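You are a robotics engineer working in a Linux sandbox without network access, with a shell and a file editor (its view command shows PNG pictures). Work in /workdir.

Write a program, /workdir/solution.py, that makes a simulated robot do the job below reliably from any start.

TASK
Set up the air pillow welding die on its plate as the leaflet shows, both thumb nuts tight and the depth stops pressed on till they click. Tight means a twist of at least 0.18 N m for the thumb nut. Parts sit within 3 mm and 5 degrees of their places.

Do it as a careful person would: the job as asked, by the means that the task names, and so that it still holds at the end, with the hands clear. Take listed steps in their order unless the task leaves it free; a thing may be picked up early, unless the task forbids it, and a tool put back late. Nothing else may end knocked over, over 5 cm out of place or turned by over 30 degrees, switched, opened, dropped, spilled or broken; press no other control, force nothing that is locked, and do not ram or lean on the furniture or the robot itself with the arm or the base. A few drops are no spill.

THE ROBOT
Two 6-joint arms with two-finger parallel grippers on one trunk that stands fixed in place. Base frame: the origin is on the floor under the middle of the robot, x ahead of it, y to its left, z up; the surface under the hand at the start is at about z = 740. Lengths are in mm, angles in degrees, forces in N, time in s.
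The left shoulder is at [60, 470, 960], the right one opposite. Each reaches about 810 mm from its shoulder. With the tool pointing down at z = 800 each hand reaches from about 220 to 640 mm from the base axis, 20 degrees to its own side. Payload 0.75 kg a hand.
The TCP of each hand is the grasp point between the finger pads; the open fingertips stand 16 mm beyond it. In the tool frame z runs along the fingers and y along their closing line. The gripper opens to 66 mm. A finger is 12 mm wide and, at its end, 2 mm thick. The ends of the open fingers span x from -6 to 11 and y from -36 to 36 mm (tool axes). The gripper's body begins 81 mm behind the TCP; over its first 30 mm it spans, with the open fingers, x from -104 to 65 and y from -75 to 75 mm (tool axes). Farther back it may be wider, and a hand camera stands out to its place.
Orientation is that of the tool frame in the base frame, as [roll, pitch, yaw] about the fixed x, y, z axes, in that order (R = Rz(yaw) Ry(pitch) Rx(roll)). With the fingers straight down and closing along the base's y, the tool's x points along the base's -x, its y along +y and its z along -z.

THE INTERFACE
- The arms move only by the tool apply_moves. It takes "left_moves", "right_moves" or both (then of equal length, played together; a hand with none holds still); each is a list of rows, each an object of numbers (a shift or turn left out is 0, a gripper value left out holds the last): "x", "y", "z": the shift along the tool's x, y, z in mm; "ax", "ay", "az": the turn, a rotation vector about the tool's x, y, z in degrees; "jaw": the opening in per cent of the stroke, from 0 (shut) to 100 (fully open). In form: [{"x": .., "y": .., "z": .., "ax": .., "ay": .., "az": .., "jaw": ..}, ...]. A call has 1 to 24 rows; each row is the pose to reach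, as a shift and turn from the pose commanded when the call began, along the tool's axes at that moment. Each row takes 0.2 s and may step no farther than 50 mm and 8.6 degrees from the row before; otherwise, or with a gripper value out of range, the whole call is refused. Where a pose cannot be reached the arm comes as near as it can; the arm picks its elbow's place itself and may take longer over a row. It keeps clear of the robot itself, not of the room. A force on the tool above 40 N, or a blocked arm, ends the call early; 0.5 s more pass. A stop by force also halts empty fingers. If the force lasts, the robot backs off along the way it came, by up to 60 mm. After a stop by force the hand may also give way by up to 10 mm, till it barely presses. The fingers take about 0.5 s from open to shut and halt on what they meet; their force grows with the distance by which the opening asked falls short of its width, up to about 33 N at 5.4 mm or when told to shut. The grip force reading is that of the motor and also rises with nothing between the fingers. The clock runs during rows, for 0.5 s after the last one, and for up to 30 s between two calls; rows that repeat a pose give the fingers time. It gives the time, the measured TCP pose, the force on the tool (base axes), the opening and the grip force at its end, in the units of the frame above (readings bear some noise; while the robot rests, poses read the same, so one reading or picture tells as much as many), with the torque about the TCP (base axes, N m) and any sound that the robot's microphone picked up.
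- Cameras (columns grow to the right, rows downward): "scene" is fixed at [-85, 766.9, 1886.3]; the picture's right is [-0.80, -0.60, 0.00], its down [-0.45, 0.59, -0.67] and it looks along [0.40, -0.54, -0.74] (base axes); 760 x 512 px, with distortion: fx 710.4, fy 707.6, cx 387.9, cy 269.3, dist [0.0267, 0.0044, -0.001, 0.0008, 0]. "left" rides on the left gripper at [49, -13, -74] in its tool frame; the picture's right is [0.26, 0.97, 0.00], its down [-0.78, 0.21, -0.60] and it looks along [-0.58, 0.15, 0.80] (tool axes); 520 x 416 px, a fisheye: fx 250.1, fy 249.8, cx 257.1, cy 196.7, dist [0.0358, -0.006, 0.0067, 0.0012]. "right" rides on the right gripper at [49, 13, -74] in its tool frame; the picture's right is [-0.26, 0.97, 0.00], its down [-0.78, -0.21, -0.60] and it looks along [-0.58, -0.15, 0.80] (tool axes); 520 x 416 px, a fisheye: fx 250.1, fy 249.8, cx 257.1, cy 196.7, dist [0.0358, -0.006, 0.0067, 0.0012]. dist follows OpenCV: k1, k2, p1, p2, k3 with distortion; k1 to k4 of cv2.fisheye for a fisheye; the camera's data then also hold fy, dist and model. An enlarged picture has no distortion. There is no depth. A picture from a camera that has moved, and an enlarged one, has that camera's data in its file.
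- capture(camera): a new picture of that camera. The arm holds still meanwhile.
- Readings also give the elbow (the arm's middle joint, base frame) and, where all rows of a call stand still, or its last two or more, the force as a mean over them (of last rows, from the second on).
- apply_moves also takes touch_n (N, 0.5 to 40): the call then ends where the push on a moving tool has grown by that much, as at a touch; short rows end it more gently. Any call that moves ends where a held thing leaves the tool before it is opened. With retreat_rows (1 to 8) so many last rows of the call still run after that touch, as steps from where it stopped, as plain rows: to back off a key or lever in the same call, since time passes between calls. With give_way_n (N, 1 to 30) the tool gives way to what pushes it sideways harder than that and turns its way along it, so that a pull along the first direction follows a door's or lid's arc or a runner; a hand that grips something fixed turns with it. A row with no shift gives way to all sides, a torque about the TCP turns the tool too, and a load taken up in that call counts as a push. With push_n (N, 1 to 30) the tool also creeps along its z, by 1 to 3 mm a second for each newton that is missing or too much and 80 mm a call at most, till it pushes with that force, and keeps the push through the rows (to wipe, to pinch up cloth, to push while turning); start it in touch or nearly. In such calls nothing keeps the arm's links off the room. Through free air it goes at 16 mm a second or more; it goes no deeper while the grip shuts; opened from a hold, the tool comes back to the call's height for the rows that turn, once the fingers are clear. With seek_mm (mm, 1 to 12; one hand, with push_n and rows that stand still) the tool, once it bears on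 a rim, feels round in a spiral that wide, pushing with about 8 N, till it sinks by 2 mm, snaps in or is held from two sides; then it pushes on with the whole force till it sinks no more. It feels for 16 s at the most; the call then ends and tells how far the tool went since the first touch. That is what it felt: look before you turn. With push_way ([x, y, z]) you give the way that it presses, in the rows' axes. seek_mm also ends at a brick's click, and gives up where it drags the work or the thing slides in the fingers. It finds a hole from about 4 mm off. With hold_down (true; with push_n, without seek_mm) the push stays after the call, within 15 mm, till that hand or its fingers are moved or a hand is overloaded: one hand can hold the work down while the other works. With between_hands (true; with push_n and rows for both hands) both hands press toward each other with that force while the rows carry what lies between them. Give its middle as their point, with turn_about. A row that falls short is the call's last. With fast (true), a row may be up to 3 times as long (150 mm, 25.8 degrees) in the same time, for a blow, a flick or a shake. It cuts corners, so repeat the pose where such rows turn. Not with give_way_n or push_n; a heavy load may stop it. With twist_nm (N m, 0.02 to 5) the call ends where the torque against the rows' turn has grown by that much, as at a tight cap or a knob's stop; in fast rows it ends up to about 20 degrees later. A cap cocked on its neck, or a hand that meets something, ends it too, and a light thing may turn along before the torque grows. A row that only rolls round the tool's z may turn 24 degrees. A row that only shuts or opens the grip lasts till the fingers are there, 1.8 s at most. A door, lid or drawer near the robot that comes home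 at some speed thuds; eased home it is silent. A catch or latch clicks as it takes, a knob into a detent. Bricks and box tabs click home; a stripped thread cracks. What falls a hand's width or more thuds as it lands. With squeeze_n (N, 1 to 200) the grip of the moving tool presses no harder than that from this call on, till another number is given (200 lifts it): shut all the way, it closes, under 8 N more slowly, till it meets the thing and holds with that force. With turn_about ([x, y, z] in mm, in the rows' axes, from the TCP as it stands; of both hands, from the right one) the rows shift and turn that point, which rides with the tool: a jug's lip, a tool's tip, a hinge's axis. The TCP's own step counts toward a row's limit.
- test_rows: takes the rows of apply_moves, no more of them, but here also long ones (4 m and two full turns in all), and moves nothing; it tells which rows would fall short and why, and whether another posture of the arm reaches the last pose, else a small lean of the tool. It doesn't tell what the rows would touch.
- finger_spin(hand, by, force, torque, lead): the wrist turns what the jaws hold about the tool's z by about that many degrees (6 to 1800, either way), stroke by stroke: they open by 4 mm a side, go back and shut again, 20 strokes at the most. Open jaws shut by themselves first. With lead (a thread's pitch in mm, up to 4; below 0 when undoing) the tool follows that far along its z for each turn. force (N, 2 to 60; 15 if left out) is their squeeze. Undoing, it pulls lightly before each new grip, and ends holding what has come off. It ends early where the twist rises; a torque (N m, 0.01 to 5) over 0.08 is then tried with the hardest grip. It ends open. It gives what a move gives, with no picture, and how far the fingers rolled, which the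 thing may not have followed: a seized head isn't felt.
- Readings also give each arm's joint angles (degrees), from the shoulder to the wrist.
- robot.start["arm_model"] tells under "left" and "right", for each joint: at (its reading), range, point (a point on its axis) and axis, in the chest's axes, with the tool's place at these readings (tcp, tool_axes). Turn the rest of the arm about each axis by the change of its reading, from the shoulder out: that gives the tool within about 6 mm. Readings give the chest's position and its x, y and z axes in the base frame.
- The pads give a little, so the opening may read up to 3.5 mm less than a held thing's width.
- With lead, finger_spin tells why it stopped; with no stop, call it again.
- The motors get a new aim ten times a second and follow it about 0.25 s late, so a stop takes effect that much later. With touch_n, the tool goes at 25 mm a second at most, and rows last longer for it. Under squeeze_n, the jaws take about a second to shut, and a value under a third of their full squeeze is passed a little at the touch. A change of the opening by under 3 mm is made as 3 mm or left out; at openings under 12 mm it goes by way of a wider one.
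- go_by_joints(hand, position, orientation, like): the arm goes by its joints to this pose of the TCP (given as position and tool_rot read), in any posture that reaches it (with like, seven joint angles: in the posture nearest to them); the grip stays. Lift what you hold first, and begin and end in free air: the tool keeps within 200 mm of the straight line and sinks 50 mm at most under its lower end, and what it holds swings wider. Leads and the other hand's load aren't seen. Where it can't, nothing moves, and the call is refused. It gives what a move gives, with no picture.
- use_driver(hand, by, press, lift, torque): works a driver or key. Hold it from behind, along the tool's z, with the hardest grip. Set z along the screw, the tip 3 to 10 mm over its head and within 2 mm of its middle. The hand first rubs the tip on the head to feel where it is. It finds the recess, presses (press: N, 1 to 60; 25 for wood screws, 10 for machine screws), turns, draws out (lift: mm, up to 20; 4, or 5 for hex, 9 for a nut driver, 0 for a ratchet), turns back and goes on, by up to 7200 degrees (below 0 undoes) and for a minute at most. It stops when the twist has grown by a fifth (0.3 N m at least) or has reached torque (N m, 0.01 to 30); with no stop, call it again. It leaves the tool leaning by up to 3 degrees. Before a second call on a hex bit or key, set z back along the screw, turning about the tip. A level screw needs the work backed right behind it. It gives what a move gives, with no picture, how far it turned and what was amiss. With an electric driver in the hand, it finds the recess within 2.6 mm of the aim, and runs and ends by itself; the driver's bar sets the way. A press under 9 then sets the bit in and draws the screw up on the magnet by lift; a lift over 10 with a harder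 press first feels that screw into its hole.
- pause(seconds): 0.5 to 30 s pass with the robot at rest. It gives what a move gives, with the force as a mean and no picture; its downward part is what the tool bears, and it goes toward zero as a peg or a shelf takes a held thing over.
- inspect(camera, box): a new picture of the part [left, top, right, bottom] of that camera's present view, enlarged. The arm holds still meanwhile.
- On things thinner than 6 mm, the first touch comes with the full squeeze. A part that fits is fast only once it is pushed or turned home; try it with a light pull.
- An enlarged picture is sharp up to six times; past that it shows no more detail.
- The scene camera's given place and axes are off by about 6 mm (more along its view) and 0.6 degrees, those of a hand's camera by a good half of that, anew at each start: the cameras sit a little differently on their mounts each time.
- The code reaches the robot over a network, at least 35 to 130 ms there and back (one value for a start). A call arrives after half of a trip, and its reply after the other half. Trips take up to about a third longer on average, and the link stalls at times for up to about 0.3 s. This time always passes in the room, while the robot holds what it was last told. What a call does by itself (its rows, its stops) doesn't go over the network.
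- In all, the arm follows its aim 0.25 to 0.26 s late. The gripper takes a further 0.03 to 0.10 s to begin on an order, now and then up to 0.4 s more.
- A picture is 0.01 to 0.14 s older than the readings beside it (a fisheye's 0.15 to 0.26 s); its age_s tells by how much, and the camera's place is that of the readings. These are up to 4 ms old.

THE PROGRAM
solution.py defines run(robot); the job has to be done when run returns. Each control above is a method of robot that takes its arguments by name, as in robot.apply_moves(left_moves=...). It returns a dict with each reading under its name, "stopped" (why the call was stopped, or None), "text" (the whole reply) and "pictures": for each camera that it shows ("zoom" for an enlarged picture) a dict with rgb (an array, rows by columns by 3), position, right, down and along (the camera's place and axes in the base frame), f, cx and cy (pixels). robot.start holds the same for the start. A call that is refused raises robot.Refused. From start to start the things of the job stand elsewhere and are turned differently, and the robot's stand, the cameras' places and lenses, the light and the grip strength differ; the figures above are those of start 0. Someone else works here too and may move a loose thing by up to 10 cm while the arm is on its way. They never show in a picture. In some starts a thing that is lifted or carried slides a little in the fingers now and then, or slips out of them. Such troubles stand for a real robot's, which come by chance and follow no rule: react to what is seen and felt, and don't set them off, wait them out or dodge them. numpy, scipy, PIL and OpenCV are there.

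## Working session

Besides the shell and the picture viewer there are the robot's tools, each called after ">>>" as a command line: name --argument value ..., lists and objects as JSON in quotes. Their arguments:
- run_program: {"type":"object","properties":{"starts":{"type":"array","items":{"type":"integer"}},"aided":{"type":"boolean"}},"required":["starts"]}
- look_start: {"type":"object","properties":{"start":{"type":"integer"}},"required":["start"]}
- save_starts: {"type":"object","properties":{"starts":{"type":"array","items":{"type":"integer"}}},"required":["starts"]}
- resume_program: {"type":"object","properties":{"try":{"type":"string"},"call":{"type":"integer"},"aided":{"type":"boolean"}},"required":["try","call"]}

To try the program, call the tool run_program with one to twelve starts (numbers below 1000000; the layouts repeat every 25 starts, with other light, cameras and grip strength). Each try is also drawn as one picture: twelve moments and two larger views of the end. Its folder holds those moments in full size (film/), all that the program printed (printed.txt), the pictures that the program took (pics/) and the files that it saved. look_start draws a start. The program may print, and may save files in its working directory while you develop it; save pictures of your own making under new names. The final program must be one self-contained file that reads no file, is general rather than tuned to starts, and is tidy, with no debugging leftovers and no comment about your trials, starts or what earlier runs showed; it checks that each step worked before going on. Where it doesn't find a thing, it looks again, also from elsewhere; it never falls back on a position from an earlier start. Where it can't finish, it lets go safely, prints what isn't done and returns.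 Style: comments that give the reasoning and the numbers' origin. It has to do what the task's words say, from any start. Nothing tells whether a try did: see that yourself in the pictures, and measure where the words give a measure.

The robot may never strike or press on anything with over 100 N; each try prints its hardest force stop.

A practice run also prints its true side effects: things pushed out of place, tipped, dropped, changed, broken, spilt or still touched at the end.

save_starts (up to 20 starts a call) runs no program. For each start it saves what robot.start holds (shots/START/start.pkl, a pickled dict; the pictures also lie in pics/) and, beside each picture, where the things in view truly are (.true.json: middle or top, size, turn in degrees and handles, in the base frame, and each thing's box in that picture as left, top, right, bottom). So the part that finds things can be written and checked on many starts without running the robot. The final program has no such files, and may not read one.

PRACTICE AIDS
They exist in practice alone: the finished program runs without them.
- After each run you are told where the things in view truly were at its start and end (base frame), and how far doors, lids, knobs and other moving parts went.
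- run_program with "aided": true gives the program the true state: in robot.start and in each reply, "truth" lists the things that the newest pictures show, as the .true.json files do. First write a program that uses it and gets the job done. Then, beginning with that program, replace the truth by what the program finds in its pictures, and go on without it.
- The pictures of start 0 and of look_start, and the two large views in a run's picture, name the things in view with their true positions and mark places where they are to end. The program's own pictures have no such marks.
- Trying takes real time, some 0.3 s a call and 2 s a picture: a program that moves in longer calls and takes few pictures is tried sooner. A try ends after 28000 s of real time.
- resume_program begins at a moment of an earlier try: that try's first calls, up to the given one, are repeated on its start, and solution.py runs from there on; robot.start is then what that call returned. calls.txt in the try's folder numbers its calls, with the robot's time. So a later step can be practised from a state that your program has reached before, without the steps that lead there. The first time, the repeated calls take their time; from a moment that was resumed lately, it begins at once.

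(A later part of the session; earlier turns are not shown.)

```bash
cd /workdir && cat src/job4.py src/dev.py exp.py
```

```text
# ---------------------------------------------------------------- handling
WORK = pose(p=(360, 0, TABLE))  # the plate's place while it is built on: both hands can stand upright over it here
MASS = {'corner': 0.13, 'long': 0.5, 'short': 0.23, 'ring': 0.07, 'button': 0.04, 'bar': 0.08, 'nut': 0.01, 'stop': 0.01}
NUT_START, PITCH = 7, 1.25  # a nut drops 4 mm onto its M8 stud and has the other 7 mm to be screwed
# How far a part may be from where it is expected in the fingers (mm, degrees): when they have just shut on it,
# and after a carry, in which it may have slid down.
TAKEN, CARRIED = [1.5, 0.6, 0.6, 0.8, 0.8, 3.0], [0.5, 0.4, 3.0, 1.2, 2.0, 1.5]


class Load:
    """A part in the fingers, with its pose in the tip frame."""
    def __init__(self, arm, kind, hold, T):
        self.arm, self.kind, self.hold, self.mass = arm, kind, hold, MASS[kind]
        self.T = self.taken = T
        corners = np.array([CLOUDS[kind].min(0), CLOUDS[kind].max(0)]) * [0.65, 0, 0]
        self.ends = corners if kind in ('long', 'short', 'bar') else np.zeros((1, 3))

    def shape(self):
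        return [(SHAPES[self.kind], self.arm.tip @ self.T)]

    def tip_for(self, T):
        return T @ inv(self.T)

    def points(self):
        return move(self.T, CLOUDS[self.kind][::8])


class Handler(Bench):
    def spot(self, arm, part, T):
        """Measures a loose part from the hand above it; None if it is not there."""
        view = arm.look()
        fit = fit_pose([view], alone(part.kind), T, ON_TABLE, self.shapes(T[:3, 3], part), (16, 8, 4, 2))
        note('spot', kind=part.kind, T0=T, T=fit.T, share=fit.share, count=fit.count)  # dev
        return fit.T if fit.share > 0.5 and fit.count > 20 else None

    def take(self, part, carry):
        arm, hold = self.arms[carry.hand], carry.hold
        self.travel(arm, lifted(carry.start @ hold.T, HOVER))
        arm.jaws(max(hold.width + 14, 40))
        T = self.spot(arm, part, carry.start)
        if T is None:
            raise Trouble(f'a {part.kind} is not where it was')
        part.T, tip = T, T @ hold.T
        arm.jaws(hold.width + 14)
        arm.go(lifted(tip, 24))
        arm.step(lifted(tip, 18))
        arm.settle(lifted(tip, 18), 2.0, 3.0)
        arm.step(tip)
        arm.settle(tip, 1.2, 1.2, tries=4)
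        note('grasp', miss=arm.miss(tip), T=T, tip=arm.tip)  # dev
        held = inv(arm.tip) @ T
        held[1, 3] = inv(hold.T)[1, 3]  # the jaws centre the part between them
        arm.jaws(0)
        note('shut', width=arm.width, held=held, tip=arm.tip)  # dev
        if abs(arm.width - hold.width + 0.8) > 3:
            raise Trouble(f'the fingers have missed a {part.kind}')
        self.loose.remove(part)
        load = arm.load = Load(arm, part.kind, hold, held)
        self.see_load(load, self.close_look(load), TAKEN)
        load.taken = load.T
        arm.go(lifted(tip, HOVER))
        return load

    def close_look(self, load):
        arm = load.arm
        return [arm.look(), arm.look(move(arm.tip @ load.T, np.array([0, 0, 8])), 60)]

    def see_load(self, load, views, sigma=CARRIED):
        """Measures how the part lies in the fingers."""
        tip = views[0].tip
        fit = fit_pose(views, alone(load.kind), tip @ load.taken, sigma, self.shapes(tip[:3, 3]), (10, 5, 3, 2), tip @ load.T)
        note('load', kind=load.kind, d=twist(inv(tip @ load.taken) @ fit.T), share=fit.share, count=fit.count, cov=fit.cov, width=load.arm.width)  # dev
        if fit.share > 0.4 and fit.count > 20:
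            load.T = inv(tip) @ fit.T
            return True
        return False

    def lower(self, load, seat, steps, turn=np.eye(4)):
        """Takes a part through steps; False where it stays more than 2.5 mm above a sure one."""
        arm = load.arm
        for step in steps:
            tip = load.tip_for(seat @ step.T @ turn)
            for _ in range(2):
                arm.step(tip, step.gain)
                high = arm.miss(tip, move(load.T, load.ends))[1]
                note('lower', p=twist(inv(seat) @ arm.tip @ load.T @ inv(turn)), high=high, force=self.rig.reading[arm.hand + '_wrist_force'])  # dev
                if high < 2.5 or not step.sure:
                    break
            else:
                return False
        return True

    def release(self, load):
        arm = load.arm
        arm.load, arm.push = None, 0.0
        arm.go(arm.tip)  # takes the strain off the joints, or the hand would spring aside as it opens
        arm.jaws(max(arm.width + 7, 13))
        tip = arm.tip
        arm.step(lifted(tip, 14))
        arm.go(lifted(tip, HOVER))

    def set_down(self, load, T):
        arm = load.arm
        self.travel(arm, lifted(load.tip_for(T), HOVER), load.points())
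        arm.go(lifted(load.tip_for(T), 12))
        self.lower(load, T, [Step((1, 0), 0, 0, 0, height) for height in (6, -0.5)])
        part = Part(load.kind, arm.tip @ load.T)
        part.T[2, 3] = TABLE
        self.release(load)
        self.loose.append(part)
        return part

    def put_on(self, load, place, end):
        arm, turn = load.arm, inv(self.cal.plate() @ place.T) @ end
        first, *steps = way_in(place.kind, arm.hand, self.cal.plate() @ place.T)
        start = lambda: load.tip_for(self.cal.plate() @ place.T @ first.T @ turn)
        self.travel(arm, lifted(load.tip_for(end), HOVER), load.points())
        arm.rest()
        self.see_plate([arm.look()], load.shape())
        for attempt in range(4):
            arm.go(lifted(start(), 3))
            arm.rest()
            views = self.close_look(load)
            self.see_plate(views, load.shape())
            self.see_load(load, views)
            arm.step(start())
            arm.settle(start(), 0.9, 1.2, move(load.T, load.ends))
            note('lined', d=twist(inv(start() @ load.T) @ arm.tip @ load.T))  # dev
            if self.lower(load, self.cal.plate() @ place.T, steps, turn):
                return turn
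            self.cal.loosen_plate(1, 0.3)
            arm.go(lifted(arm.tip, (start() @ load.T - arm.tip @ load.T)[2, 3] + 3))
        raise Trouble(f'a {place.kind} does not go in')

    def screw_down(self, arm, place):
        """Runs a nut down its stud, stroke by stroke of the wrist, and returns once it resists."""
        back, height = 160 * SIDE[arm.hand], NUT_START
        for _ in range(12):
            aim, before = arm.aim, arm.q[5]
            stopped = arm.roll(-back, twist_nm=0.15)['stopped']
            height = max(height - PITCH * abs(arm.q[5] - before) / 360, 0)
            note('stroke', stopped=stopped, q=arm.q[5], height=height, m=self.rig.reading[arm.hand + '_moment'][2], w=arm.width)  # dev
            if stopped:
                arm.send(np.r_[aim[:5], arm.q[5]])  # a stop drops the aim that bears the arm's weight
                return arm.jaws(38)
            arm.jaws(38)
            arm.roll(back)
            self.grip_nut(arm, place, height, 1)

    def grip_nut(self, arm, place, height, aside):
        """Shuts the fingers on a nut at that height, with the wrist's axis `aside` mm from the stud."""
        q = self.cal.joints(arm.hand, lifted(self.cal.plate() @ place.T, height + 4.5) @ pose(tool(0, 0), (-TIP[0, 3], 0, 0)))
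        arm.settle(self.cal.tip(arm.hand, np.r_[q[:5], arm.q[5]]) @ pose(p=(-aside, 0, 0)), 1.8, 2, tries=5)
        arm.jaws(0)

    def tighten(self, arm, place):
        """The most twist that a nut takes, less the wrist's own friction, before the fingers slip on it."""
        twists = lambda steps: [arm.roll(arm.aim[5] - 5 * SIDE[arm.hand])[arm.hand + '_moment'][2] for _ in range(steps)]
        arm.roll(60 * SIDE[arm.hand])
        friction = np.mean(twists(4)[1:])
        self.grip_nut(arm, place, 0, TIP[0, 3])
        felt = twists(7)
        note('tighten', friction=friction, felt=felt, w=arm.width)  # dev
        arm.roll(arm.q[5])
        arm.jaws(38)
        return max(felt) - friction

    def press(self, arm, most):
        """Presses down harder and harder, up to `most` N; True once something has snapped in."""
        for force in range(4, most + 1, 4):
            if 'snap' in self.rig.sounds or 'click' in self.rig.sounds:
                break
            arm.push, q = force, arm.q
            down = np.sign(arm.joints_for(lifted(arm.tip, -3)) - q) * [0, 1, 1, 0, 0, 0]
            stopped = arm.send(q - arm.sag(q) + arm.PLAY * down)['stopped']
            note('press', force=force, z=arm.tip[2, 3], f=self.rig.reading[arm.hand + '_wrist_force'], heard=self.rig.sounds)  # dev
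            if stopped:
                break
        arm.push = 0.0
        return 'snap' in self.rig.sounds or 'click' in self.rig.sounds

    def seat(self, load, place, end):
        arm, self.rig.sounds = load.arm, ''
        turn = self.put_on(load, place, end)
        if place.kind == 'nut':
            arm.load = None
            self.screw_down(arm, place)
            note('net', t=self.tighten(arm, place))  # dev
            arm.go(lifted(arm.tip, HOVER))
        else:
            if place.kind == 'stop':
                note('pressed', ok=self.press(arm, 28))  # dev
            self.release(load)
        arm.jaws(50)
        self.check_seat(arm, place, turn)

    def check_seat(self, arm, place, turn):
        views = [arm.look()]
        views.append(arm.look(move(self.cal.plate() @ place.T, np.array([0, 0, 12])), 70))
        place.seat = place.T @ turn
        self.see_plate(views)
        place.seat = None
        plate = self.cal.plate()
        fit = fit_pose(views, alone(place.kind), plate @ place.T @ turn, [2, 2, 2, 2, 2, 3], self.shapes(plate[:3, 3]), (8, 4, 2, 2))
        error = twist(inv(plate @ place.T @ turn) @ fit.T)
        note('seat', kind=place.kind, error=error, share=fit.share, count=fit.count)  # dev
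        place.seat = place.T @ turn

    def spots(self, kind, relief):
        """Poses on the bare mat with room for a part and the fingers, off the plate's way."""
        taken = (relief.top[24] > TABLE + 1) | ~self.free | self.lane(20)
        room = cv2.distanceTransform((~taken).astype(np.uint8), cv2.DIST_L2, 3) * CELL
        half = CLOUDS[kind][:, 0].max()
        spine = np.linspace([-half, 0, 0], [half, 0, 0], 9)
        grid = [pose(rz(yaw), (x, y, TABLE)) for x in range(280, 680, 20) for y in range(-480, 481, 20)
                for yaw in range(0, LIKE_AFTER.get(kind, 1), 45)]
        return np.array([T for T in grid if room[Relief.cells(move(T, spine))].min() > 20]).reshape(-1, 4, 4)

    def lane(self, margin):
        """The cells that the plate has still to be drawn over."""
        mask = np.zeros(Relief.SIZE, np.uint8)
        if np.linalg.norm(self.cal.plate()[:3, 3] - WORK[:3, 3]) > 25:
            corners = np.array([[i * (100 + margin), j * (172 + margin), 0] for i in (-1, 1) for j in (-1, 1)])
            cells = np.array(Relief.cells(np.vstack([move(T, corners) for T in (self.cal.plate(), WORK)])))
            cv2.fillConvexPoly(mask, cv2.convexHull(cells[::-1].T.astype(np.int32)), 1)
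        return mask > 0

    def plan(self, part, place):
        """The cheapest way to a place, or with no place just aside: its cost, its first carry, and if that ends on the mat."""
        relief = self.relief(part)
        planner = Planner(self.cal, relief, part.kind)
        grips = [(hand, hold) for hand in SIDE for hold in HOLDS[part.kind]]
        takes = planner.ways(grips, part.T)
        # The wrist can only spin a nut that it holds upright.
        puts = place and planner.ways([g for g in grips if part.kind != 'nut' or g[1].tilt == 0], self.cal.plate() @ place.T, True)
        carry = best_carry(takes, puts or {})
        best = carry.cost, carry, False
        if carry.cost > 3.5 and takes and puts != {}:
            spots = self.spots(part.kind, relief)
            detour = 2 + np.linalg.norm(spots[:, :3, 3] - part.T[:3, 3], axis=1) / 1000
            bounds = detour + planner.least(takes, spots) + (planner.least(puts, spots) if place else 0)
            for i in np.argsort(bounds)[:40]:
                if bounds[i] >= best[0]:
                    break
                first = best_carry(takes, planner.ways(takes, spots[i]))
                cost = detour[i] + first.cost + (best_carry(planner.ways(puts, spots[i]), puts).cost if place else 0)
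                if cost < best[0]:
                    best = cost, first, True
        return best

    def clear_lane(self):
        lane = self.lane(10)
        for part in [p for p in self.loose if lane[Relief.cells(move(p.T, CLOUDS[p.kind]))].any()]:
            cost, carry, _ = self.plan(part, None)
            if cost == np.inf:
                raise Trouble(f'a {part.kind} is in the way of the plate')
            self.set_down(self.take(part, carry), carry.end)

    def slide_plate(self, contacts, target):
        """Slides the plate with both hands, whose goals run 9 mm ahead of the one that lags.

        The arms give way by some 30 mm before the plate moves; small steps keep their height meanwhile.
        """
        start = self.cal.plate()
        way = twist(inv(start) @ target)
        length, done = np.linalg.norm(way[:3]), 0.0
        for _ in range(int(length / 4) + 15):
            for hand, arm in self.arms.items():
                arm.step(start @ untwist(way * min(done + 9, length + 4) / length) @ contacts[hand])
            poses = [inv(start) @ arm.tip @ inv(contacts[hand]) for hand, arm in self.arms.items()]
            done = min(move(T, contacts[hand][:3, 3]) @ way[:3] - contacts[hand][:3, 3] @ way[:3] for T, hand in zip(poses, SIDE)) / length
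            note('drag', done=done, l=(inv(start) @ self.arms['left'].tip)[:3, 3], r=(inv(start) @ self.arms['right'].tip)[:3, 3], w=[a.width for a in self.arms.values()], f=[self.rig.reading[h + '_wrist_force'][0] for h in SIDE])  # dev
            if done > length - 3:
                break
        for arm in self.arms.values():
            arm.go(arm.tip)
        self.cal.x[30:] = twist(start @ untwist(way * done / length))[[0, 1, 5]]
        self.cal.loosen_plate(10, 4)

    def reach_plate(self, contacts, opening):
        plate = self.cal.plate()
        for hand, arm in self.arms.items():
            self.follow(arm, lifted(plate @ contacts[hand], HOVER))
            arm.jaws(50)
            self.see_plate([arm.look()])
            arm.jaws(opening)
            tip = self.cal.plate() @ contacts[hand]
            arm.go(lifted(tip, 14))
            arm.settle(lifted(tip, 10), 1.2, 2)
            arm.step(tip)
            arm.settle(tip, 2, 1, tries=3)

    def leave_plate(self):
        for hand, arm in self.arms.items():
            arm.go(lifted(arm.tip, HOVER))
            arm.jaws(66)
            self.see_plate([arm.look()])

    def draw_plate(self):
        """Pinches the plate's near rim and draws the plate to where the hands can work on it."""
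        contacts = {hand: stand(hand, -92, 115, 12, 90) for hand in SIDE}
        self.reach_plate(contacts, 28)
        for arm in self.arms.values():
            arm.jaws(0)
        self.slide_plate(contacts, WORK)
        for arm in self.arms.values():
            arm.jaws(28)
        self.leave_plate()
        for hand, arm in self.arms.items():
            for look in ((380, 130, 860, -60), (330, 100, 860, -150), (280, 60, 880, 0)):
                self.travel(arm, stand(hand, *look))
                self.see_plate([arm.look()])

    def push_plate_back(self):
        """Pushes the plate back to where it stood, with the shut fingertips against its near side."""
        contacts = {hand: stand(hand, -101, 115, 8, 0, 25) for hand in SIDE}
        self.reach_plate({hand: pose(p=(-5, 0, 0)) @ T for hand, T in contacts.items()}, 0)
        self.slide_plate(contacts, self.home)
        for arm in self.arms.values():
            arm.step(pose(p=(-8, 0, 0)) @ arm.tip)
        self.leave_plate()

    def fill(self, place):
        parts = [p for p in self.loose if p.kind == place.kind]
        if not parts:
            raise Trouble(f'a {place.kind} is not to be found')
        (cost, carry, relay), part = min(((self.plan(p, place), p) for p in parts), key=lambda c: c[0][0])
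        if cost == np.inf:
            raise Trouble(f'no {place.kind} can be brought to its place')
        note('plan', kind=place.kind, cost=cost, hand=carry.hand, tilt=carry.hold.tilt, relay=relay)  # dev
        load = self.take(part, carry)
        if relay:
            self.set_down(load, carry.end)
        else:
            self.seat(load, place, carry.end)

LOG=[]; SPY=[]
class Spy:
    def __init__(s,robot,n=0): s.robot=robot; s.start=robot.start; s.Refused=robot.Refused; s.n=n; LOG.append(('start',{},robot.start)); SPY.append(s)
    def __getattr__(s,n):
        def f(**k):
            try: r=getattr(s.robot,n)(**k)
            except s.Refused as e: LOG.append(('refused',k,str(e))); raise
            s.n+=1; q=dict(r); q['n']=s.n
            if 'pictures' in q: q['pictures']={c:{a:(cv2.imencode('.png',b)[1] if a=='rgb' else b) for a,b in p.items()} for c,p in q['pictures'].items()}
            LOG.append((n,k,q)); return r
        return f
def note(tag,**k): k['call']=SPY[0].n if SPY else 0; LOG.append(('note',tag,k))
def freeze(job):
    import zlib
    rig=job.rig; keep=rig.robot,rig.reading,[a.lens for a in rig.arms.values()]
    rig.robot=None; rig.reading={k:v for k,v in rig.reading.items() if k not in('pictures','truth')}
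    for a in rig.arms.values():
        if a.lens is not None: a.lens=dict(a.lens,rgb=np.zeros_like(a.lens['rgb']))
    import io
    class Pk(pickle.Pickler):
        def persistent_id(s,o): return o.__name__ if isinstance(o,type) and o.__module__==Spy.__module__ and globals().get(o.__name__) is o else None
    f=io.BytesIO(); Pk(f).dump(job)
    b=zlib.compress(f.getvalue()); rig.robot,rig.reading=keep[:2]
    for a,l in zip(rig.arms.values(),keep[2]): a.lens=l
    return b
def thaw(b,robot=None):
    import zlib,io
    class U(pickle.Unpickler):
        def persistent_load(s,n): return globals()[n]
    job=U(io.BytesIO(zlib.decompress(b))).load(); job.rig.robot=robot
    return job
def checkpoint(job,name): note('ck',name=name,state=freeze(job))
def run(robot):
    import traceback
    try: exp(Spy(robot,RESUME_CALL))
    except Exception: print(traceback.format_exc()[-900:])
    finally: pickle.dump(LOG,open('log.pkl','wb'))
RESUME_CALL=0; STATE=None

def exp(robot):
    b=Handler(robot); b.calibrate_cameras(); b.survey(); checkpoint(b,'survey')
    print(len(b.loose),'parts')
    b.clear_lane(); b.draw_plate(); checkpoint(b,'drawn')
    for i,pl in enumerate(b.places):
        for attempt in range(2):
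            try:
                while pl.seat is None: b.fill(pl)
                break
            except Trouble as e:
                print(i,SPY[0].n,e); note('trouble',e=str(e),tips=[a.tip for a in b.arms.values()]); checkpoint(b,f't{i}')
                for a in b.arms.values():
                    if a.load:
                        a.go(lifted(a.tip,40)); ld=a.load; pl_=Planner(b.cal,b.relief(),ld.kind); sp=b.spots(ld.kind,b.relief())
                        c=pl_.effort(a.hand,ld.hold,sp).min(-1)
                        for k in np.argsort(c)[:30]:
                            w=pl_.ways([(a.hand,ld.hold)],sp[k])
                            if w: b.set_down(ld,w[a.hand,ld.hold][1]); break
                    else:
                        a.jaws(max(a.width+8,30)); a.go(lifted(a.tip,40)); a.jaws(66)
                if 'brought' in str(e) or 'found' in str(e): break
                views=[]
                for h,a in b.arms.items():
                    for look in TABLE_LOOKS+[(400,130,930),(600,150,930,-30,25)]:
                        b.travel(a,stand(h,*look)); views.append(a.look())
                b.scan(views); print(len(b.loose),'parts')
        checkpoint(b,f'p{i}')
    b.push_plate_back(); checkpoint(b,'back')
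    for h,a in b.arms.items(): b.follow(a,stand(h,*PARK))
```

```bash
cd /workdir && cat ln.py res.py t23.py t25.py devlib.py; ls runs | tail -20; ls runs/029_start5
```

```text
exec(open('devlib.py').read())
import sys
L=load(sys.argv[1]); tags=sys.argv[2].split(',') if len(sys.argv)>2 and sys.argv[2]!='-' else None
lo,hi=(int(sys.argv[3]),int(sys.argv[4])) if len(sys.argv)>4 else (0,1e9)
def fmt(v):
    if isinstance(v,np.ndarray) and v.shape==(4,4): return str(twist(v).round(1)).replace('  ',' ').replace('  ',' ')
    if isinstance(v,np.ndarray) and v.shape==(6,6): return str(np.sqrt(np.diag(v)).round(2))
    if isinstance(v,np.ndarray) and v.shape==(33,): return str(v[30:].round(1))
    if isinstance(v,bytes): return ''
    if isinstance(v,(float,np.floating)): return '%.2f'%v
    if isinstance(v,(tuple,list)): return '('+' '.join(fmt(x) for x in v)+')'
    if isinstance(v,np.ndarray): return str(v.round(1)).replace('  ',' ').replace('  ',' ')
    return str(v)
for n,k,r in L:
    if n=='note' and lo<=r['call']<=hi and (k in tags if tags else k!='blob'): print(r['call'],k,' '.join(f'{a}={fmt(b)}' for a,b in r.items() if a!='call'))
    if n=='refused': print('REFUSED',r[:200])
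    if n not in('note','refused','start') and r.get('stopped') and lo<=r['n']<=hi: print(r['n'],n,'STOPPED',r['stopped'])
"""usage: res.py run ckname [exp.py]  -> builds solution.py with embedded state; prints the call to resume at"""
import sys,pickle,glob,base64,os
run,name=sys.argv[1:3]; d=glob.glob(f'/workdir/runs/{run}*')[0]
L=pickle.load(open(d+'/log.pkl','rb')); ck=[r for n,k,r in L if n=='note' and k=='ck' and r['name']==name][-1]
src=open(sys.argv[3] if len(sys.argv)>3 else '/workdir/exp.py').read()
open('/workdir/_r.py','w').write(f"\nimport base64\nRESUME_CALL={ck['call']}; STATE=base64.b64decode({base64.b64encode(ck['state'])!r})\n"+src)
os.system('sh /workdir/mk.sh _r.py'); print(os.path.basename(d),ck['call'],len(ck['state']))
exec(open('devlib.py').read())
L=load(sys.argv[1]); lo,hi=int(sys.argv[2]),int(sys.argv[3]); h=sys.argv[4]
for n,k,r in L:
    if n not in('note','refused','start') and lo<=r['n']<=hi:
        if h+'_position' in r: print(r['n'],n,r['time_s'],r[h+'_position'],np.delete(r[h+'_joint angles'],2),'like',np.round(np.delete(k['like'],2),1) if 'like' in k else '',r[h+'_width'],r[h+'_finger_force'],r[h+'_wrist_force'],r[h+'_moment'],r['stopped'] or '', r.get('sound',''))
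        if len(sys.argv)>5: print(r['text'][:1500])
exec(open('devlib.py').read())
L=load(sys.argv[1]); want=None if len(sys.argv)<4 else list(map(int,sys.argv[3].split(',')))
ims=[]
for n,k,r in L:
    if n in('capture','inspect') and (r['n'] in want if want else sys.argv[2] in(n,'all')):
        im=np.ascontiguousarray(pic(r)['rgb'][:,:,::-1]); im=cv2.resize(im,None,fx=416/im.shape[0],fy=416/im.shape[0]); cv2.putText(im,str(r['n']),(5,20),0,.6,(0,255,255),2); ims.append(im)
grid(ims[-12:],3)
import sys,json,glob,time
for _f in ['kin','vis','core']+sorted(f.split('/')[-1][:-3] for f in glob.glob('/workdir/src/job*.py'))+['dev']: exec(compile(open(f'/workdir/src/{_f}.py').read(),_f,'exec'))
np.set_printoptions(suppress=True,linewidth=200,precision=2)
def loadpic(p):
    c=json.load(open(p[:-4]+'.json')); c['rgb']=cv2.imread(p)[:,:,::-1]; return c
def draw(view,P,sc=1,col=(0,0,255),im=None):
    if im is None: im=cv2.resize(np.clip(view.rgb[:,:,::-1],0,255).astype(np.uint8),None,fx=sc,fy=sc,interpolation=cv2.INTER_CUBIC)
    for u in (view.project(P)+.5)*sc-.5: cv2.circle(im,(int(round(u[0]*8)),int(round(u[1]*8))),6,col,-1,cv2.LINE_AA,3)
    return im
def grid(ims,n,out='/workdir/pics/a.png'):
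    h=max(i.shape[0] for i in ims); w=max(i.shape[1] for i in ims)
    ims=[np.pad(i,((0,h-i.shape[0]),(0,w-i.shape[1]),(0,0))) for i in ims]
    while len(ims)%n: ims.append(np.zeros_like(ims[0]))
    cv2.imwrite(out,np.vstack([np.hstack(ims[i:i+n]) for i in range(0,len(ims),n)]))
def pics(L,tag=None,hand=None):
    out=[];t=None
    for i,(n,k,r,c) in enumerate(L):
        if n=='mark': t=k; continue
        if 'left_position' in r: last=r
        if n in('capture','inspect') and (tag is None or t==tag) and (hand is None or k['camera']==hand):
            out.append((k['camera'],list(r['pictures'].values())[0],last,i))
    return out
def fingers_at(T,width):
    return [(FINGERS[s],T@pose(p=(3.6,s*width/2,16))) for s in (-1,1)]
def show(fit,k=0,sc=2):
    view,Q,uv,n=fit.seen[k]
    im=cv2.resize(np.clip(view.rgb[:,:,::-1],0,255).astype(np.uint8),None,fx=sc,fy=sc,interpolation=cv2.INTER_CUBIC)
    at=view.project(move(fit.T,Q)); r=((at-uv)*n).sum(1)
    for a,u,e in zip(at,uv,r):
        cv2.circle(im,tuple(np.round(((a+.5)*sc-.5)*8).astype(int)),8,(0,255,255) if abs(e)<0.7 else (0,0,255),-1,cv2.LINE_AA,3)
    return im
def load(run):
    L=pickle.load(open(glob.glob(f'/workdir/runs/{run}*/log.pkl')[0] if '_' not in run else f'/workdir/runs/{run}/log.pkl','rb'))
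    for n,k,r in L:
        if n not in('note','refused','start'):
            for p in r.get('pictures',{}).values(): p['png']=p['rgb']
    return L
def pic(r):
    p=dict(list(r['pictures'].values())[0]); p['rgb']=cv2.imdecode(p['png'],1); return p
def notes(L,tag): return [r for n,k,r in L if n=='note' and k==tag]
def replay_views(L,x=None):
    """all hand views with final calibration"""
    class R: start=L[0][2]
    rig=Rig(R); V=[]; rig.cal.x=x; mats={}
    for i,(n,k,r) in enumerate(L):
        if n in('note','refused'): continue
        if 'left_position' in r: rig.reading=r
        if n in('capture','inspect') and k['camera'] in SIDE:
            h=k['camera']; p=pic(r)
            if n=='capture':
                m=table_colour(p['rgb']); mats[h]=mats[h] if m is None else m
            v=View(p,mat=mats[h]); v.hand=h; v.width=rig.arms[h].width; v.q=rig.arms[h].joints_at(v.given@inv(rig.cal.mount[h])); v.i=i; v.n=r['n']; v.truth=r.get('truth')
            V.append(rig.place(v))
    return rig,V
def views_of(L,job):
    """all hand views of a log, under the calibration of a (thawed) job"""
    rig=job.rig; V=[]; mats={h:a.mat for h,a in rig.arms.items()}; last=None
    for i,(n,k,r) in enumerate(L):
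        if n=='note': last=(k,r)
        if n in('note','refused'): continue
        if 'left_position' in r: rig.reading=r
        if n in('capture','inspect') and k['camera'] in SIDE:
            h=k['camera']; p=pic(r)
            if n=='capture':
                m=table_colour(p['rgb']); mats[h]=mats[h] if m is None else m
            v=View(p,mat=mats[h]); v.hand=h; v.width=rig.arms[h].width; v.q=rig.arms[h].joints_at(v.given@inv(rig.cal.mount[h])); v.n=r['n']; v.truth=r.get('truth'); v.note=last
            V.append(rig.place(v))
    return V
def state(run,name): return thaw([k for k in notes(load(run),'ck') if k['name']==name][-1]['state'])
012_start1
013_start1
014_start1
015_start1
016_start1
017_start1
018_start1
019_start1
020_start1
021_start1
022_start1
023_start1
024_start1
025_start1
026_start1
027_start1
028_start1
029_start0
029_start3
029_start5
calls.txt
film
film.png
log.pkl
pics
printed.txt
solution.py
```

```bash
cd /workdir && python ln.py 029_start5 plan,shut,load,lined,lower,trouble,seat 540 900 | cut -c1-220
```

```text
540 lower p=[ 1.1 0.8 8.8 12.4 -0.2 0.1] high=2.13 force=(10.40 -12.90 -7.80)
542 lower p=[0.4 0.3 9.4 5.5 0. 0.3] high=5.65 force=(-10.80 13.60 0.70)
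544 lower p=[ 1.1 0.8 9.6 5.3 -0.4 0.1] high=5.85 force=(3.70 -5.70 4.40)
549 load kind=long d=[-0. 0.1 2.2 0.8 0.8 -0.2] share=0.82 count=220 cov=[0.5  0.19 1.81 0.24 1.28 0.22] width=5.70
557 lined d=[-0.4 0.1 -0.8 -0. -0. -0.1]
559 lower p=[-2.4 1.6 37.4 0.1 2.3 0.1] high=3.41 force=(0.60 -0.50 -1.60)
561 lower p=[-3.7 0.9 33.7 0.1 2.5 -0. ] high=-0.30 force=(-0.80 1.80 -1.50)
563 lower p=[ 0.8 -0.9 33.5 -0.2 3. -0. ] high=-0.55 force=(-13.00 17.20 -3.90)
565 lower p=[ 1. 0.1 20. -0.1 0.3 0.2] high=-6.00 force=(14.40 -19.20 -10.20)
567 lower p=[ 0.9 1.6 18. 5.8 -0.1 -0.1] high=-1.79 force=(13.90 -15.90 -9.60)
569 lower p=[ 0.2 1.8 14.4 12.2 0.1 -0. ] high=0.73 force=(10.10 -13.50 -9.80)
571 lower p=[ 0.2 1.3 8.6 12. -0. 0.1] high=1.91 force=(-3.60 4.50 -0.50)
573 lower p=[ 0.8 -0.6 8.3 12.2 -0.2 0.1] high=1.67 force=(8.70 -11.00 -7.10)
575 lower p=[-0.2 -1.4 6.4 5. -0.1 0.1] high=2.66 force=(-11.50 13.50 -2.30)
577 lower p=[-0.2 -1.3 6.3 5. -0.1 0.1] high=2.56 force=(-6.00 7.30 -2.00)
582 load kind=long d=[ 0. 0.2 2.3 0.8 0.7 -0.2] share=0.83 count=222 cov=[0.5  0.19 1.81 0.22 1.23 0.2 ] width=5.70
608 lined d=[-0.3 0.8 1.5 0.2 0. -0. ]
610 lower p=[-1.3 2.1 38.5 0.5 2.2 -0.1] high=4.52 force=(0.30 -0.70 -1.00)
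612 lower p=[-2.3 0.3 33.1 0.2 2.3 -0. ] high=-0.90 force=(1.80 -1.60 -2.00)
614 lower p=[-0.1 0.7 32.8 -0.2 2.8 -0.2] high=-1.16 force=(-12.80 16.90 -3.50)
616 lower p=[-0.2 0.3 21.1 -0.3 0.6 -0. ] high=-4.86 force=(15.00 -16.80 -9.60)
618 lower p=[-0.4 1.6 17.5 5.8 0.3 -0.4] high=-2.34 force=(13.40 -17.10 -8.80)
620 lower p=[ 0.4 0.9 13.7 12. 0.1 -0. ] high=0.08 force=(11.10 -15.40 -8.70)
622 lower p=[ 0.1 1.8 8.9 12.1 -0.3 0.1] high=2.24 force=(-3.60 3.90 0.60)
624 lower p=[ 0.7 0.1 8.4 12.3 -0.4 0.3] high=1.78 force=(10.70 -12.80 -7.80)
626 lower p=[ 0.3 -1.3 6.8 5.1 -0.1 0.2] high=3.15 force=(-12.90 13.40 -2.30)
628 lower p=[-1.1 -1.4 4.6 4.9 0.1 0.1] high=0.92 force=(-4.30 3.70 -1.90)
630 lower p=[-0.1 -0.9 2.4 0.2 0.1 0.1] high=3.43 force=(-12.80 13.10 -1.20)
632 lower p=[ 0.1 -0.8 2.2 0.2 -0. 0.1] high=3.23 force=(-6.90 6.00 -0.10)
633 trouble e=a long does not go in tips=([ 435.7 0.7 804.8 124.4 -123.8 9.2] [ 276.8 -480.4 960.9 0.3 179.9 0.1])
638 lower p=[-0.6 0.4 7.3 0.1 0.1 -0. ] high=1.26 force=(-1.20 2.50 8.00)
640 lower p=[-0.4 0.2 7. 0. 0.1 -0. ] high=7.46 force=(-9.60 8.90 32.50)
642 lower p=[ 1.4 0.4 1.4 0.1 -0.3 -0. ] high=1.94 force=(-9.30 8.90 33.90)
684 plan kind=long cost=0.66 hand=left tilt=-8 relay=False
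701 shut width=5.70 held=[ -2.5 0. 13.7 -0. 172. 0. ] tip=[ 521.4 230.8 753.7 -11.3 -171.8 -1. ]
703 load kind=long d=[ 0.2 0.5 0. 0.3 -0. 0.3] share=0.64 count=232 cov=[1.28 0.09 0.55 0.2  0.53 0.11] width=5.70
712 load kind=long d=[-0. -0. 2.3 0.3 1.1 -0.1] share=0.78 count=257 cov=[0.5  0.14 1.31 0.17 0.82 0.16] width=5.70
714 lined d=[ 0.4 0.4 0.7 0.1 -0.1 -0.3]
716 lower p=[-3.1 0.8 36. 0.3 2.5 0.1] high=1.98 force=(1.30 0.00 -0.50)
718 lower p=[-0.3 -0.7 31.2 -0.1 3. 0.1] high=-2.76 force=(-13.60 17.40 -2.90)
720 lower p=[-0.4 -1. 20.7 -0.3 0.6 0.2] high=-5.27 force=(15.70 -19.00 -10.10)
722 lower p=[-0.3 1.1 17. 5.6 0.2 -0. ] high=-2.80 force=(14.50 -15.60 -9.70)
724 lower p=[-0.9 1.3 13.1 12.1 0.4 0.2] high=-0.59 force=(11.60 -15.50 -10.60)
726 lower p=[ 0.1 4.1 10.7 12.3 -0.1 0.3] high=4.08 force=(-2.60 4.00 1.40)
728 lower p=[-0.4 3.4 8.7 12.1 -0.1 0.3] high=2.05 force=(-6.90 9.90 2.00)
730 lower p=[-0.1 2.3 8.7 12.4 -0.3 0.1] high=2.00 force=(11.90 -12.30 -7.20)
732 lower p=[-0.2 1.3 9.4 5.5 -0.1 0. ] high=5.75 force=(-12.00 13.20 -1.40)
734 lower p=[-0.1 1.3 9.4 5.5 -0.2 0. ] high=5.65 force=(-5.20 6.40 1.70)
739 load kind=long d=[-0. 0.2 1.6 0.4 2.2 -0. ] share=0.87 count=284 cov=[0.5  0.14 1.29 0.18 0.8  0.16] width=5.70
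747 lined d=[ 0.5 0.1 -0.5 0. 0. -0.1]
749 lower p=[-3.9 -1.3 34.2 -0. 3.1 0.4] high=0.16 force=(-7.40 9.20 -3.80)
751 lower p=[ 1. 1.3 31.1 0.2 2.9 0.3] high=-2.93 force=(9.60 -9.60 -4.50)
753 lower p=[-0.3 -1.1 20.2 -0.4 0.3 0.1] high=-5.77 force=(15.80 -18.10 -10.30)
755 lower p=[-1.1 0.3 14.3 5.5 0.3 -0.2] high=-5.54 force=(10.80 -12.80 -9.90)
757 lower p=[-0.5 1.8 12.9 11.6 0.1 0.3] high=-0.79 force=(12.30 -16.20 -10.30)
759 lower p=[ 0.2 4.2 9.7 12.3 -0.2 -0. ] high=3.03 force=(0.90 0.60 0.20)
761 lower p=[-0.1 3.6 8.7 12.2 -0.2 0.2] high=2.02 force=(-0.50 2.60 0.40)
763 lower p=[-0.5 0.1 7.4 12.1 0. 0.6] high=0.71 force=(11.00 -12.90 -8.10)
765 lower p=[-0.2 -1. 7. 5.3 -0.1 0.4] high=3.30 force=(-12.90 14.10 -0.70)
767 lower p=[-0.2 -1. 6.9 5.2 -0.1 0.4] high=3.19 force=(-8.40 10.30 0.40)
772 load kind=long d=[-0.1 0.3 0.7 0.2 3. -0.2] share=0.85 count=283 cov=[0.5  0.15 1.35 0.24 0.85 0.17] width=5.70
786 lined d=[ 0.2 -0.3 0.1 -0. 0. -0. ]
788 lower p=[-3.8 -1.2 33.5 -0.3 2.7 0.1] high=-0.47 force=(-12.90 14.90 -2.70)
790 lower p=[ 0.9 1.9 34.1 0. 2.4 0. ] high=0.14 force=(6.00 -5.30 -3.60)
792 lower p=[-0.8 0.2 20.8 -0.3 0.4 0.2] high=-5.21 force=(15.60 -19.50 -9.30)
794 lower p=[-0.9 1.9 17.6 5.7 0.1 -0.2] high=-2.27 force=(14.80 -16.50 -9.40)
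796 lower p=[-0.9 2.3 12.8 11.7 0.1 0.3] high=-0.84 force=(13.10 -15.70 -9.60)
798 lower p=[-0.8 4.3 9.8 12.5 -0.2 0.2] high=3.10 force=(0.50 0.90 -0.50)
800 lower p=[-0.8 3. 7.7 11.9 0.2 0.4] high=0.99 force=(-9.80 13.80 0.00)
802 lower p=[-1. 0.9 6.9 12.1 0.1 0.3] high=0.23 force=(11.30 -13.90 -7.40)
804 lower p=[-1. 1. 7.4 5.3 0.1 0.4] high=3.74 force=(-6.70 8.40 -0.30)
806 lower p=[-1. 1.1 7.4 5.3 0.1 0.4] high=3.74 force=(3.00 -2.70 1.20)
811 load kind=long d=[-0.1 0.4 0.5 0.2 3.7 0.1] share=0.80 count=263 cov=[0.5  0.15 1.35 0.22 0.85 0.17] width=5.70
813 lined d=[-0. -0.3 0.4 0.1 0.1 0.1]
815 lower p=[-3.3 -0.2 33.3 -0. 2.5 0.1] high=-0.73 force=(-1.50 1.00 -2.90)
817 lower p=[-1.1 -0.9 30.1 -0.3 3.1 -0.2] high=-3.86 force=(-14.00 18.30 -2.50)
819 lower p=[-1.1 -0.1 19.7 -0.1 0.6 -0. ] high=-6.29 force=(16.20 -20.10 -9.90)
821 lower p=[-1.2 1.8 17.3 5.7 0.4 -0.3] high=-2.58 force=(15.50 -17.60 -9.30)
823 lower p=[-1.1 2.7 12.6 11.9 0.2 0.1] high=-1.02 force=(13.30 -16.00 -9.90)
825 lower p=[-1.1 3.5 7.8 12.3 -0.3 0.3] high=1.16 force=(0.20 0.60 -1.10)
827 lower p=[-1. 0.8 6.7 12.1 -0.1 0.3] high=0.03 force=(10.70 -12.30 -8.10)
829 lower p=[-1.3 0.6 7.6 5.2 -0.1 0.5] high=3.93 force=(-12.90 14.20 -0.40)
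831 lower p=[-1.1 1.2 7.2 5.2 -0.1 0.1] high=3.52 force=(-11.90 15.00 0.60)
832 trouble e=a long does not go in tips=([ 435.8 0.1 804.9 -126.5 126.3 -10.4] [ 277.1 -479.9 960.4 0.2 -180. -0.3])
837 lower p=[-0.1 0.5 5.7 0. -0. 0. ] high=-0.33 force=(-0.50 1.00 -0.10)
839 lower p=[ 0.2 0.2 0.3 0.1 -0.1 -0. ] high=0.78 force=(-0.10 1.40 1.50)
881 plan kind=long cost=0.29 hand=left tilt=0 relay=False
892 shut width=5.70 held=[ 0.4 0. 14.2 -0. -179.9 0.1] tip=[499.3 200.6 754. 69.3 165.9 -0.3]
894 load kind=long d=[ 0.1 0.8 0.2 0.8 -0. 0.1] share=0.52 count=187 cov=[1.31 0.09 0.54 0.25 0.5  0.11] width=5.70
REFUSED it found no way there; nothing moved
```

```bash
cd /workdir && python t23.py 029_start5 710 736 left | cut -c1-230; python ln.py 029_start5 plan,lined,lower,trouble,seat 150 540 | cut -c1-150 | tail -60
```

```text
710 pause 715.5 [436.9, 10.2, 826.7] [ 49.2  56.9  42.4   4.6  76.6 136.4] like  5.7 32.7 [-12.9, 16.2, -3.3] [-0.09, -0.02, -0.1]  
713 go_by_joints 717.0 [435.7, 10.3, 819.8] [ 49.5  58.   41.5   3.8  77.1 136.8] like [ 49.8  57.   39.9   3.6  77.3 137.5] 5.7 33.3 [-14.3, 17.0, -3.8] [-0.08, 0.0, -0.08]  
714 pause 718.1 [435.7, 10.1, 819.7] [ 49.5  58.2  41.2   3.8  77.3 136.9] like  5.7 33.2 [-13.5, 15.9, -3.5] [-0.08, -0.03, -0.11]  
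715 go_by_joints 719.0 [436.8, 9.9, 812.9] [ 49.5  58.5  41.9   3.5  76.  137.3] like [ 49.8  57.6  41.2   3.6  76.  137.7] 5.7 32.7 [1.7, 0.0, -1.4] [0.04, 0.11, -0.12]  
716 pause 720.0 [436.7, 9.9, 812.4] [ 49.6  58.5  42.    3.5  75.9 137.3] like  5.7 32.8 [1.3, 0.0, -0.5] [0.09, 0.16, -0.12]  
717 go_by_joints 720.9 [435.5, 6.9, 807.7] [ 49.8  60.   39.8   3.5  77.  137.6] like [ 50.1  59.3  37.7   3.7  77.5 137.9] 5.7 32.8 [-14.5, 17.9, -4.0] [-0.09, -0.1, -0.14]  
718 pause 722.0 [435.5, 6.9, 807.7] [ 49.8  60.   39.8   3.5  77.1 137.6] like  5.7 32.5 [-13.6, 17.4, -2.9] [-0.05, -0.08, -0.1]  
719 go_by_joints 722.9 [435.3, 8.1, 796.7] [ 49.2  58.6  44.9   5.3  71.8 136.4] like [ 49.   55.2  44.7   5.7  71.5 135.9] 5.7 33.2 [15.6, -18.0, -8.9] [0.15, 0.06, 0.07]  
720 pause 724.0 [435.4, 8.1, 797.1] [ 49.2  58.5  45.1   5.3  71.7 136.4] like  5.7 33.0 [15.7, -19.0, -10.1] [0.18, 0.09, 0.06]  
721 go_by_joints 725.0 [434.9, 8.4, 792.8] [ 50.8  54.8  53.5   0.6  63.  138.7] like [ 50.9  51.4  53.2   0.2  62.6 139.2] 5.7 33.3 [14.3, -16.4, -10.3] [0.09, 0.08, -0.1]  
722 pause 726.1 [434.9, 8.5, 792.8] [ 50.8  54.7  53.7   0.6  62.8 138.7] like  5.7 32.6 [14.5, -15.6, -9.7] [0.1, 0.15, -0.1]  
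723 go_by_joints 727.0 [432.1, 9.3, 787.6] [ 52.8  52.   60.7  -6.2  55.2 144. ] like [ 52.9  48.6  60.4  -6.3  54.5 144. ] 5.7 32.9 [12.7, -15.8, -10.6] [0.1, 0.12, -0.06]  
724 pause 728.1 [432.3, 9.4, 787.9] [ 52.8  51.9  60.8  -6.3  55.1 144. ] like  5.7 32.9 [11.6, -15.5, -10.6] [0.1, 0.13, -0.09]  
725 go_by_joints 729.0 [434.8, 8.7, 785.8] [ 52.6  52.2  60.9  -6.3  54.2 144. ] like [ 52.5  51.2  60.4  -6.1  53.6 143.6] 5.7 32.9 [-2.8, 2.9, 1.8] [-0.03, 0.1, -0.08]  
726 pause 730.1 [435.1, 8.7, 785.5] [ 52.6  52.2  60.9  -6.3  54.1 144. ] like  5.7 33.0 [-2.6, 4.0, 1.4] [-0.1, 0.1, -0.06]  
727 go_by_joints 730.9 [434.5, 9.2, 783.8] [ 52.6  52.3  61.   -6.1  54.  143.9] like [ 52.8  51.5  60.4  -5.9  53.5 143.4] 5.7 32.8 [-3.3, 6.0, 1.5] [-0.2, -0.04, -0.02]  
728 pause 732.0 [434.5, 9.2, 783.5] [ 52.6  52.3  61.   -6.1  54.  143.9] like  5.7 33.4 [-6.9, 9.9, 2.0] [-0.13, -0.05, 0.08]  
729 go_by_joints 732.8 [433.6, 9.0, 783.5] [ 52.7  52.   61.6  -6.4  53.4 144. ] like [ 53.3  49.3  61.5  -6.3  53.  144.5] 5.7 33.0 [12.1, -13.2, -6.4] [0.16, 0.09, -0.03]  
730 pause 733.9 [433.3, 9.0, 783.4] [ 52.7  52.   61.7  -6.4  53.4 144.1] like  5.7 33.0 [11.9, -12.3, -7.2] [0.09, 0.03, -0.08]  
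731 go_by_joints 734.9 [435.2, 8.5, 785.2] [ 50.6  55.3  54.1   0.8  61.5 138.6] like [ 50.4  54.4  52.7   1.2  61.5 138.3] 5.7 32.5 [-11.3, 13.7, 0.2] [0.18, -0.07, 0.18]  
732 pause 735.9 [435.2, 8.5, 785.2] [ 50.6  55.3  54.    0.9  61.6 138.6] like  5.7 32.9 [-12.0, 13.2, -1.4] [0.18, -0.1, 0.14]  
733 go_by_joints 736.8 [435.2, 8.5, 785.1] [ 50.6  55.3  54.    0.9  61.6 138.5] like [ 50.9  54.5  53.4   1.3  61.4 138.3] 5.7 33.1 [-4.7, 7.5, 2.1] [0.11, -0.11, 0.1]  
734 pause 737.8 [435.2, 8.4, 785.1] [ 50.6  55.3  54.    0.9  61.6 138.5] like  5.7 33.0 [-5.2, 6.4, 1.7] [-0.01, -0.18, 0.1]  
735 go_by_joints 738.7 [433.7, 8.3, 818.1] [ 50.7  52.9  52.2   0.9  66.5 138.5] like [ 50.6  49.5  51.3   0.9  66.2 138.5] 5.7 32.7 [1.0, -1.2, -10.1] [-0.09, 0.05, -0.05]  
736 go_by_joints 739.8 [437.2, 11.3, 824.4] [ 49.4  57.3  42.    3.6  77.  137.2] like [ 49.3  56.7  39.6   3.9  77.7 136.9] 5.7 32.9 [-14.0, 16.8, -3.6] [0.01, -0.1, 0.14]  
296 plan kind=corner cost=0.19 hand=left tilt=0 relay=False
321 lined d=[-0.4 0.6 -0.8 0.1 0. -0.1]
323 lower p=[-0.5 -2.9 9.4 -5.8 5.3 -0.1] high=1.57 force=(-6.90 5.80 1.30)
325 lower p=[ 0.4 -0.4 8.4 -5.7 5.6 -0.2] high=0.58 force=(-9.30 6.60 0.40)
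327 lower p=[ 0.2 -1.1 5.5 -2.4 2.2 -0.3] high=1.22 force=(7.60 -7.50 -4.10)
329 lower p=[ 0.5 -0.9 1.4 0. -0.2 -0.4] high=2.39 force=(2.00 -0.60 2.20)
337 seat kind=corner error=[ 0.5 -0.7 1.4 -2.5 -2.8 1.6] share=0.54 count=133
337 plan kind=corner cost=0.11 hand=left tilt=0 relay=False
361 lined d=[-0.3 0.4 -0.5 0.1 -0.2 -0. ]
363 lower p=[-2. -2.6 8.3 -5.9 5.6 -0.1] high=0.44 force=(0.90 -2.40 3.30)
365 lower p=[ 0.7 0.6 8.6 -5.8 6.1 0.4] high=0.78 force=(6.40 -7.90 -6.30)
367 lower p=[ 0.4 1.6 7.6 -2.1 2.3 0.4] high=3.32 force=(-5.70 6.70 6.80)
369 lower p=[ 0.1 1.4 7.5 -2.1 2.3 0.2] high=3.22 force=(-6.10 7.30 6.60)
376 lined d=[-0.6 0.4 -0.1 -0. 0.3 0.3]
378 lower p=[-1.8 -1.2 6.9 -5.5 5.7 0.1] high=-0.94 force=(-0.50 0.20 2.60)
380 lower p=[ 1.1 1. 8.7 -6.1 5.8 0.1] high=0.91 force=(5.10 -8.40 -5.60)
382 lower p=[ 0.9 0.8 4.7 -2.2 2.2 0.3] high=0.43 force=(-4.60 5.50 1.20)
384 lower p=[ 0.4 0.9 -0.6 -0.1 0.2 0.4] high=0.40 force=(-4.40 6.60 1.90)
392 seat kind=corner error=[ 0.3 1.1 1.8 -0.6 -1.6 0.3] share=0.62 count=125
392 plan kind=corner cost=0.10 hand=right tilt=0 relay=False
417 lined d=[ 0.7 -0. 0. 0. -0. -0.3]
419 lower p=[-1.2 -2. 7.8 -5.7 5.6 0.1] high=-0.02 force=(-0.80 -1.30 2.60)
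421 lower p=[ 1. 0.7 9.5 -5.7 5.9 0.1] high=1.61 force=(6.20 6.10 -4.60)
423 lower p=[ 0.8 0.5 5.6 -2.4 2.4 -0. ] high=1.33 force=(-5.50 -5.60 1.80)
425 lower p=[ 0.5 0.2 0.5 -0. 0. -0. ] high=1.55 force=(-5.50 -7.60 3.40)
433 seat kind=corner error=[0.6 0.3 2.4 1.4 0.2 0.3] share=0.68 count=152
433 plan kind=corner cost=0.18 hand=right tilt=0 relay=False
455 lined d=[ 0.2 0.6 0.5 -0.1 0. 0.3]
457 lower p=[-2.4 -1.8 7.6 -5.6 5.8 0.1] high=-0.26 force=(2.50 1.50 2.20)
459 lower p=[-0.2 -0.7 7.2 -5.8 5.6 0.3] high=-0.66 force=(-7.20 -4.40 0.70)
461 lower p=[-0.9 -0.5 5. -2.3 2.1 0.4] high=0.70 force=(8.60 7.60 -4.00)
463 lower p=[-0.9 0.2 0.6 -0. 0.3 0.3] high=1.60 force=(2.20 0.70 5.60)
471 seat kind=corner error=[ 0.5 0.2 2.5 2.9 0.4 -0.3] share=0.77 count=155
471 plan kind=long cost=0.64 hand=left tilt=-8 relay=False
499 lined d=[-0.5 -0.4 -0.1 -0.1 -0.2 -0. ]
501 lower p=[-0.3 1.7 35.1 0.5 2.1 0.1] high=1.09 force=(3.00 -4.80 -1.90)
503 lower p=[ 1.4 0.7 35.8 -0.2 2.3 0.1] high=1.83 force=(-13.20 17.40 -2.60)
505 lower p=[-0.2 -0.2 21.4 -0.5 0.5 0.1] high=-4.60 force=(15.50 -18.10 -9.10)
507 lower p=[-0.1 0.7 17.9 5.7 0.1 0.1] high=-1.95 force=(9.60 -12.20 -10.40)
509 lower p=[ 0.9 1.3 13.7 11.9 -0.3 -0.1] high=0.02 force=(11.40 -15.30 -10.10)
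511 lower p=[ 0.9 3.7 11.4 12.4 -0.1 -0.1] high=4.69 force=(-9.60 13.50 -0.80)
513 lower p=[ 1. 3.7 9.8 12.5 -0.4 -0. ] high=3.12 force=(-3.80 5.60 1.90)
522 lined d=[-0.6 0.1 0.5 -0.3 -0.1 0.2]
524 lower p=[-1.7 0.2 37.6 0.5 2.4 0.2] high=3.59 force=(0.30 0.30 -1.90)
526 lower p=[-3.2 0.5 32.9 -0.2 2.3 -0.2] high=-1.06 force=(-3.10 3.40 -3.30)
528 lower p=[ 0.7 0.2 33. 0. 2.6 -0.3] high=-0.96 force=(-11.00 14.70 -3.50)
530 lower p=[-0.2 -0.8 20.4 -0.1 0.4 -0.1] high=-5.55 force=(15.60 -18.30 -8.60)
532 lower p=[-0.2 0.1 16.2 5.7 0.3 -0.2] high=-3.68 force=(13.80 -17.10 -9.80)
534 lower p=[ 0.1 1.8 13.5 12.1 0.1 -0.1] high=-0.14 force=(10.90 -14.10 -10.50)
536 lower p=[-0.5 1.1 9.3 12. 0.1 -0.1] high=2.64 force=(-2.60 3.20 0.10)
538 lower p=[ 0.6 1.7 8.7 12.1 -0. -0.1] high=2.06 force=(-9.70 12.50 2.20)
540 lower p=[ 1.1 0.8 8.8 12.4 -0.2 0.1] high=2.13 force=(10.40 -12.90 -7.80)
REFUSED it found no way there; nothing moved
```

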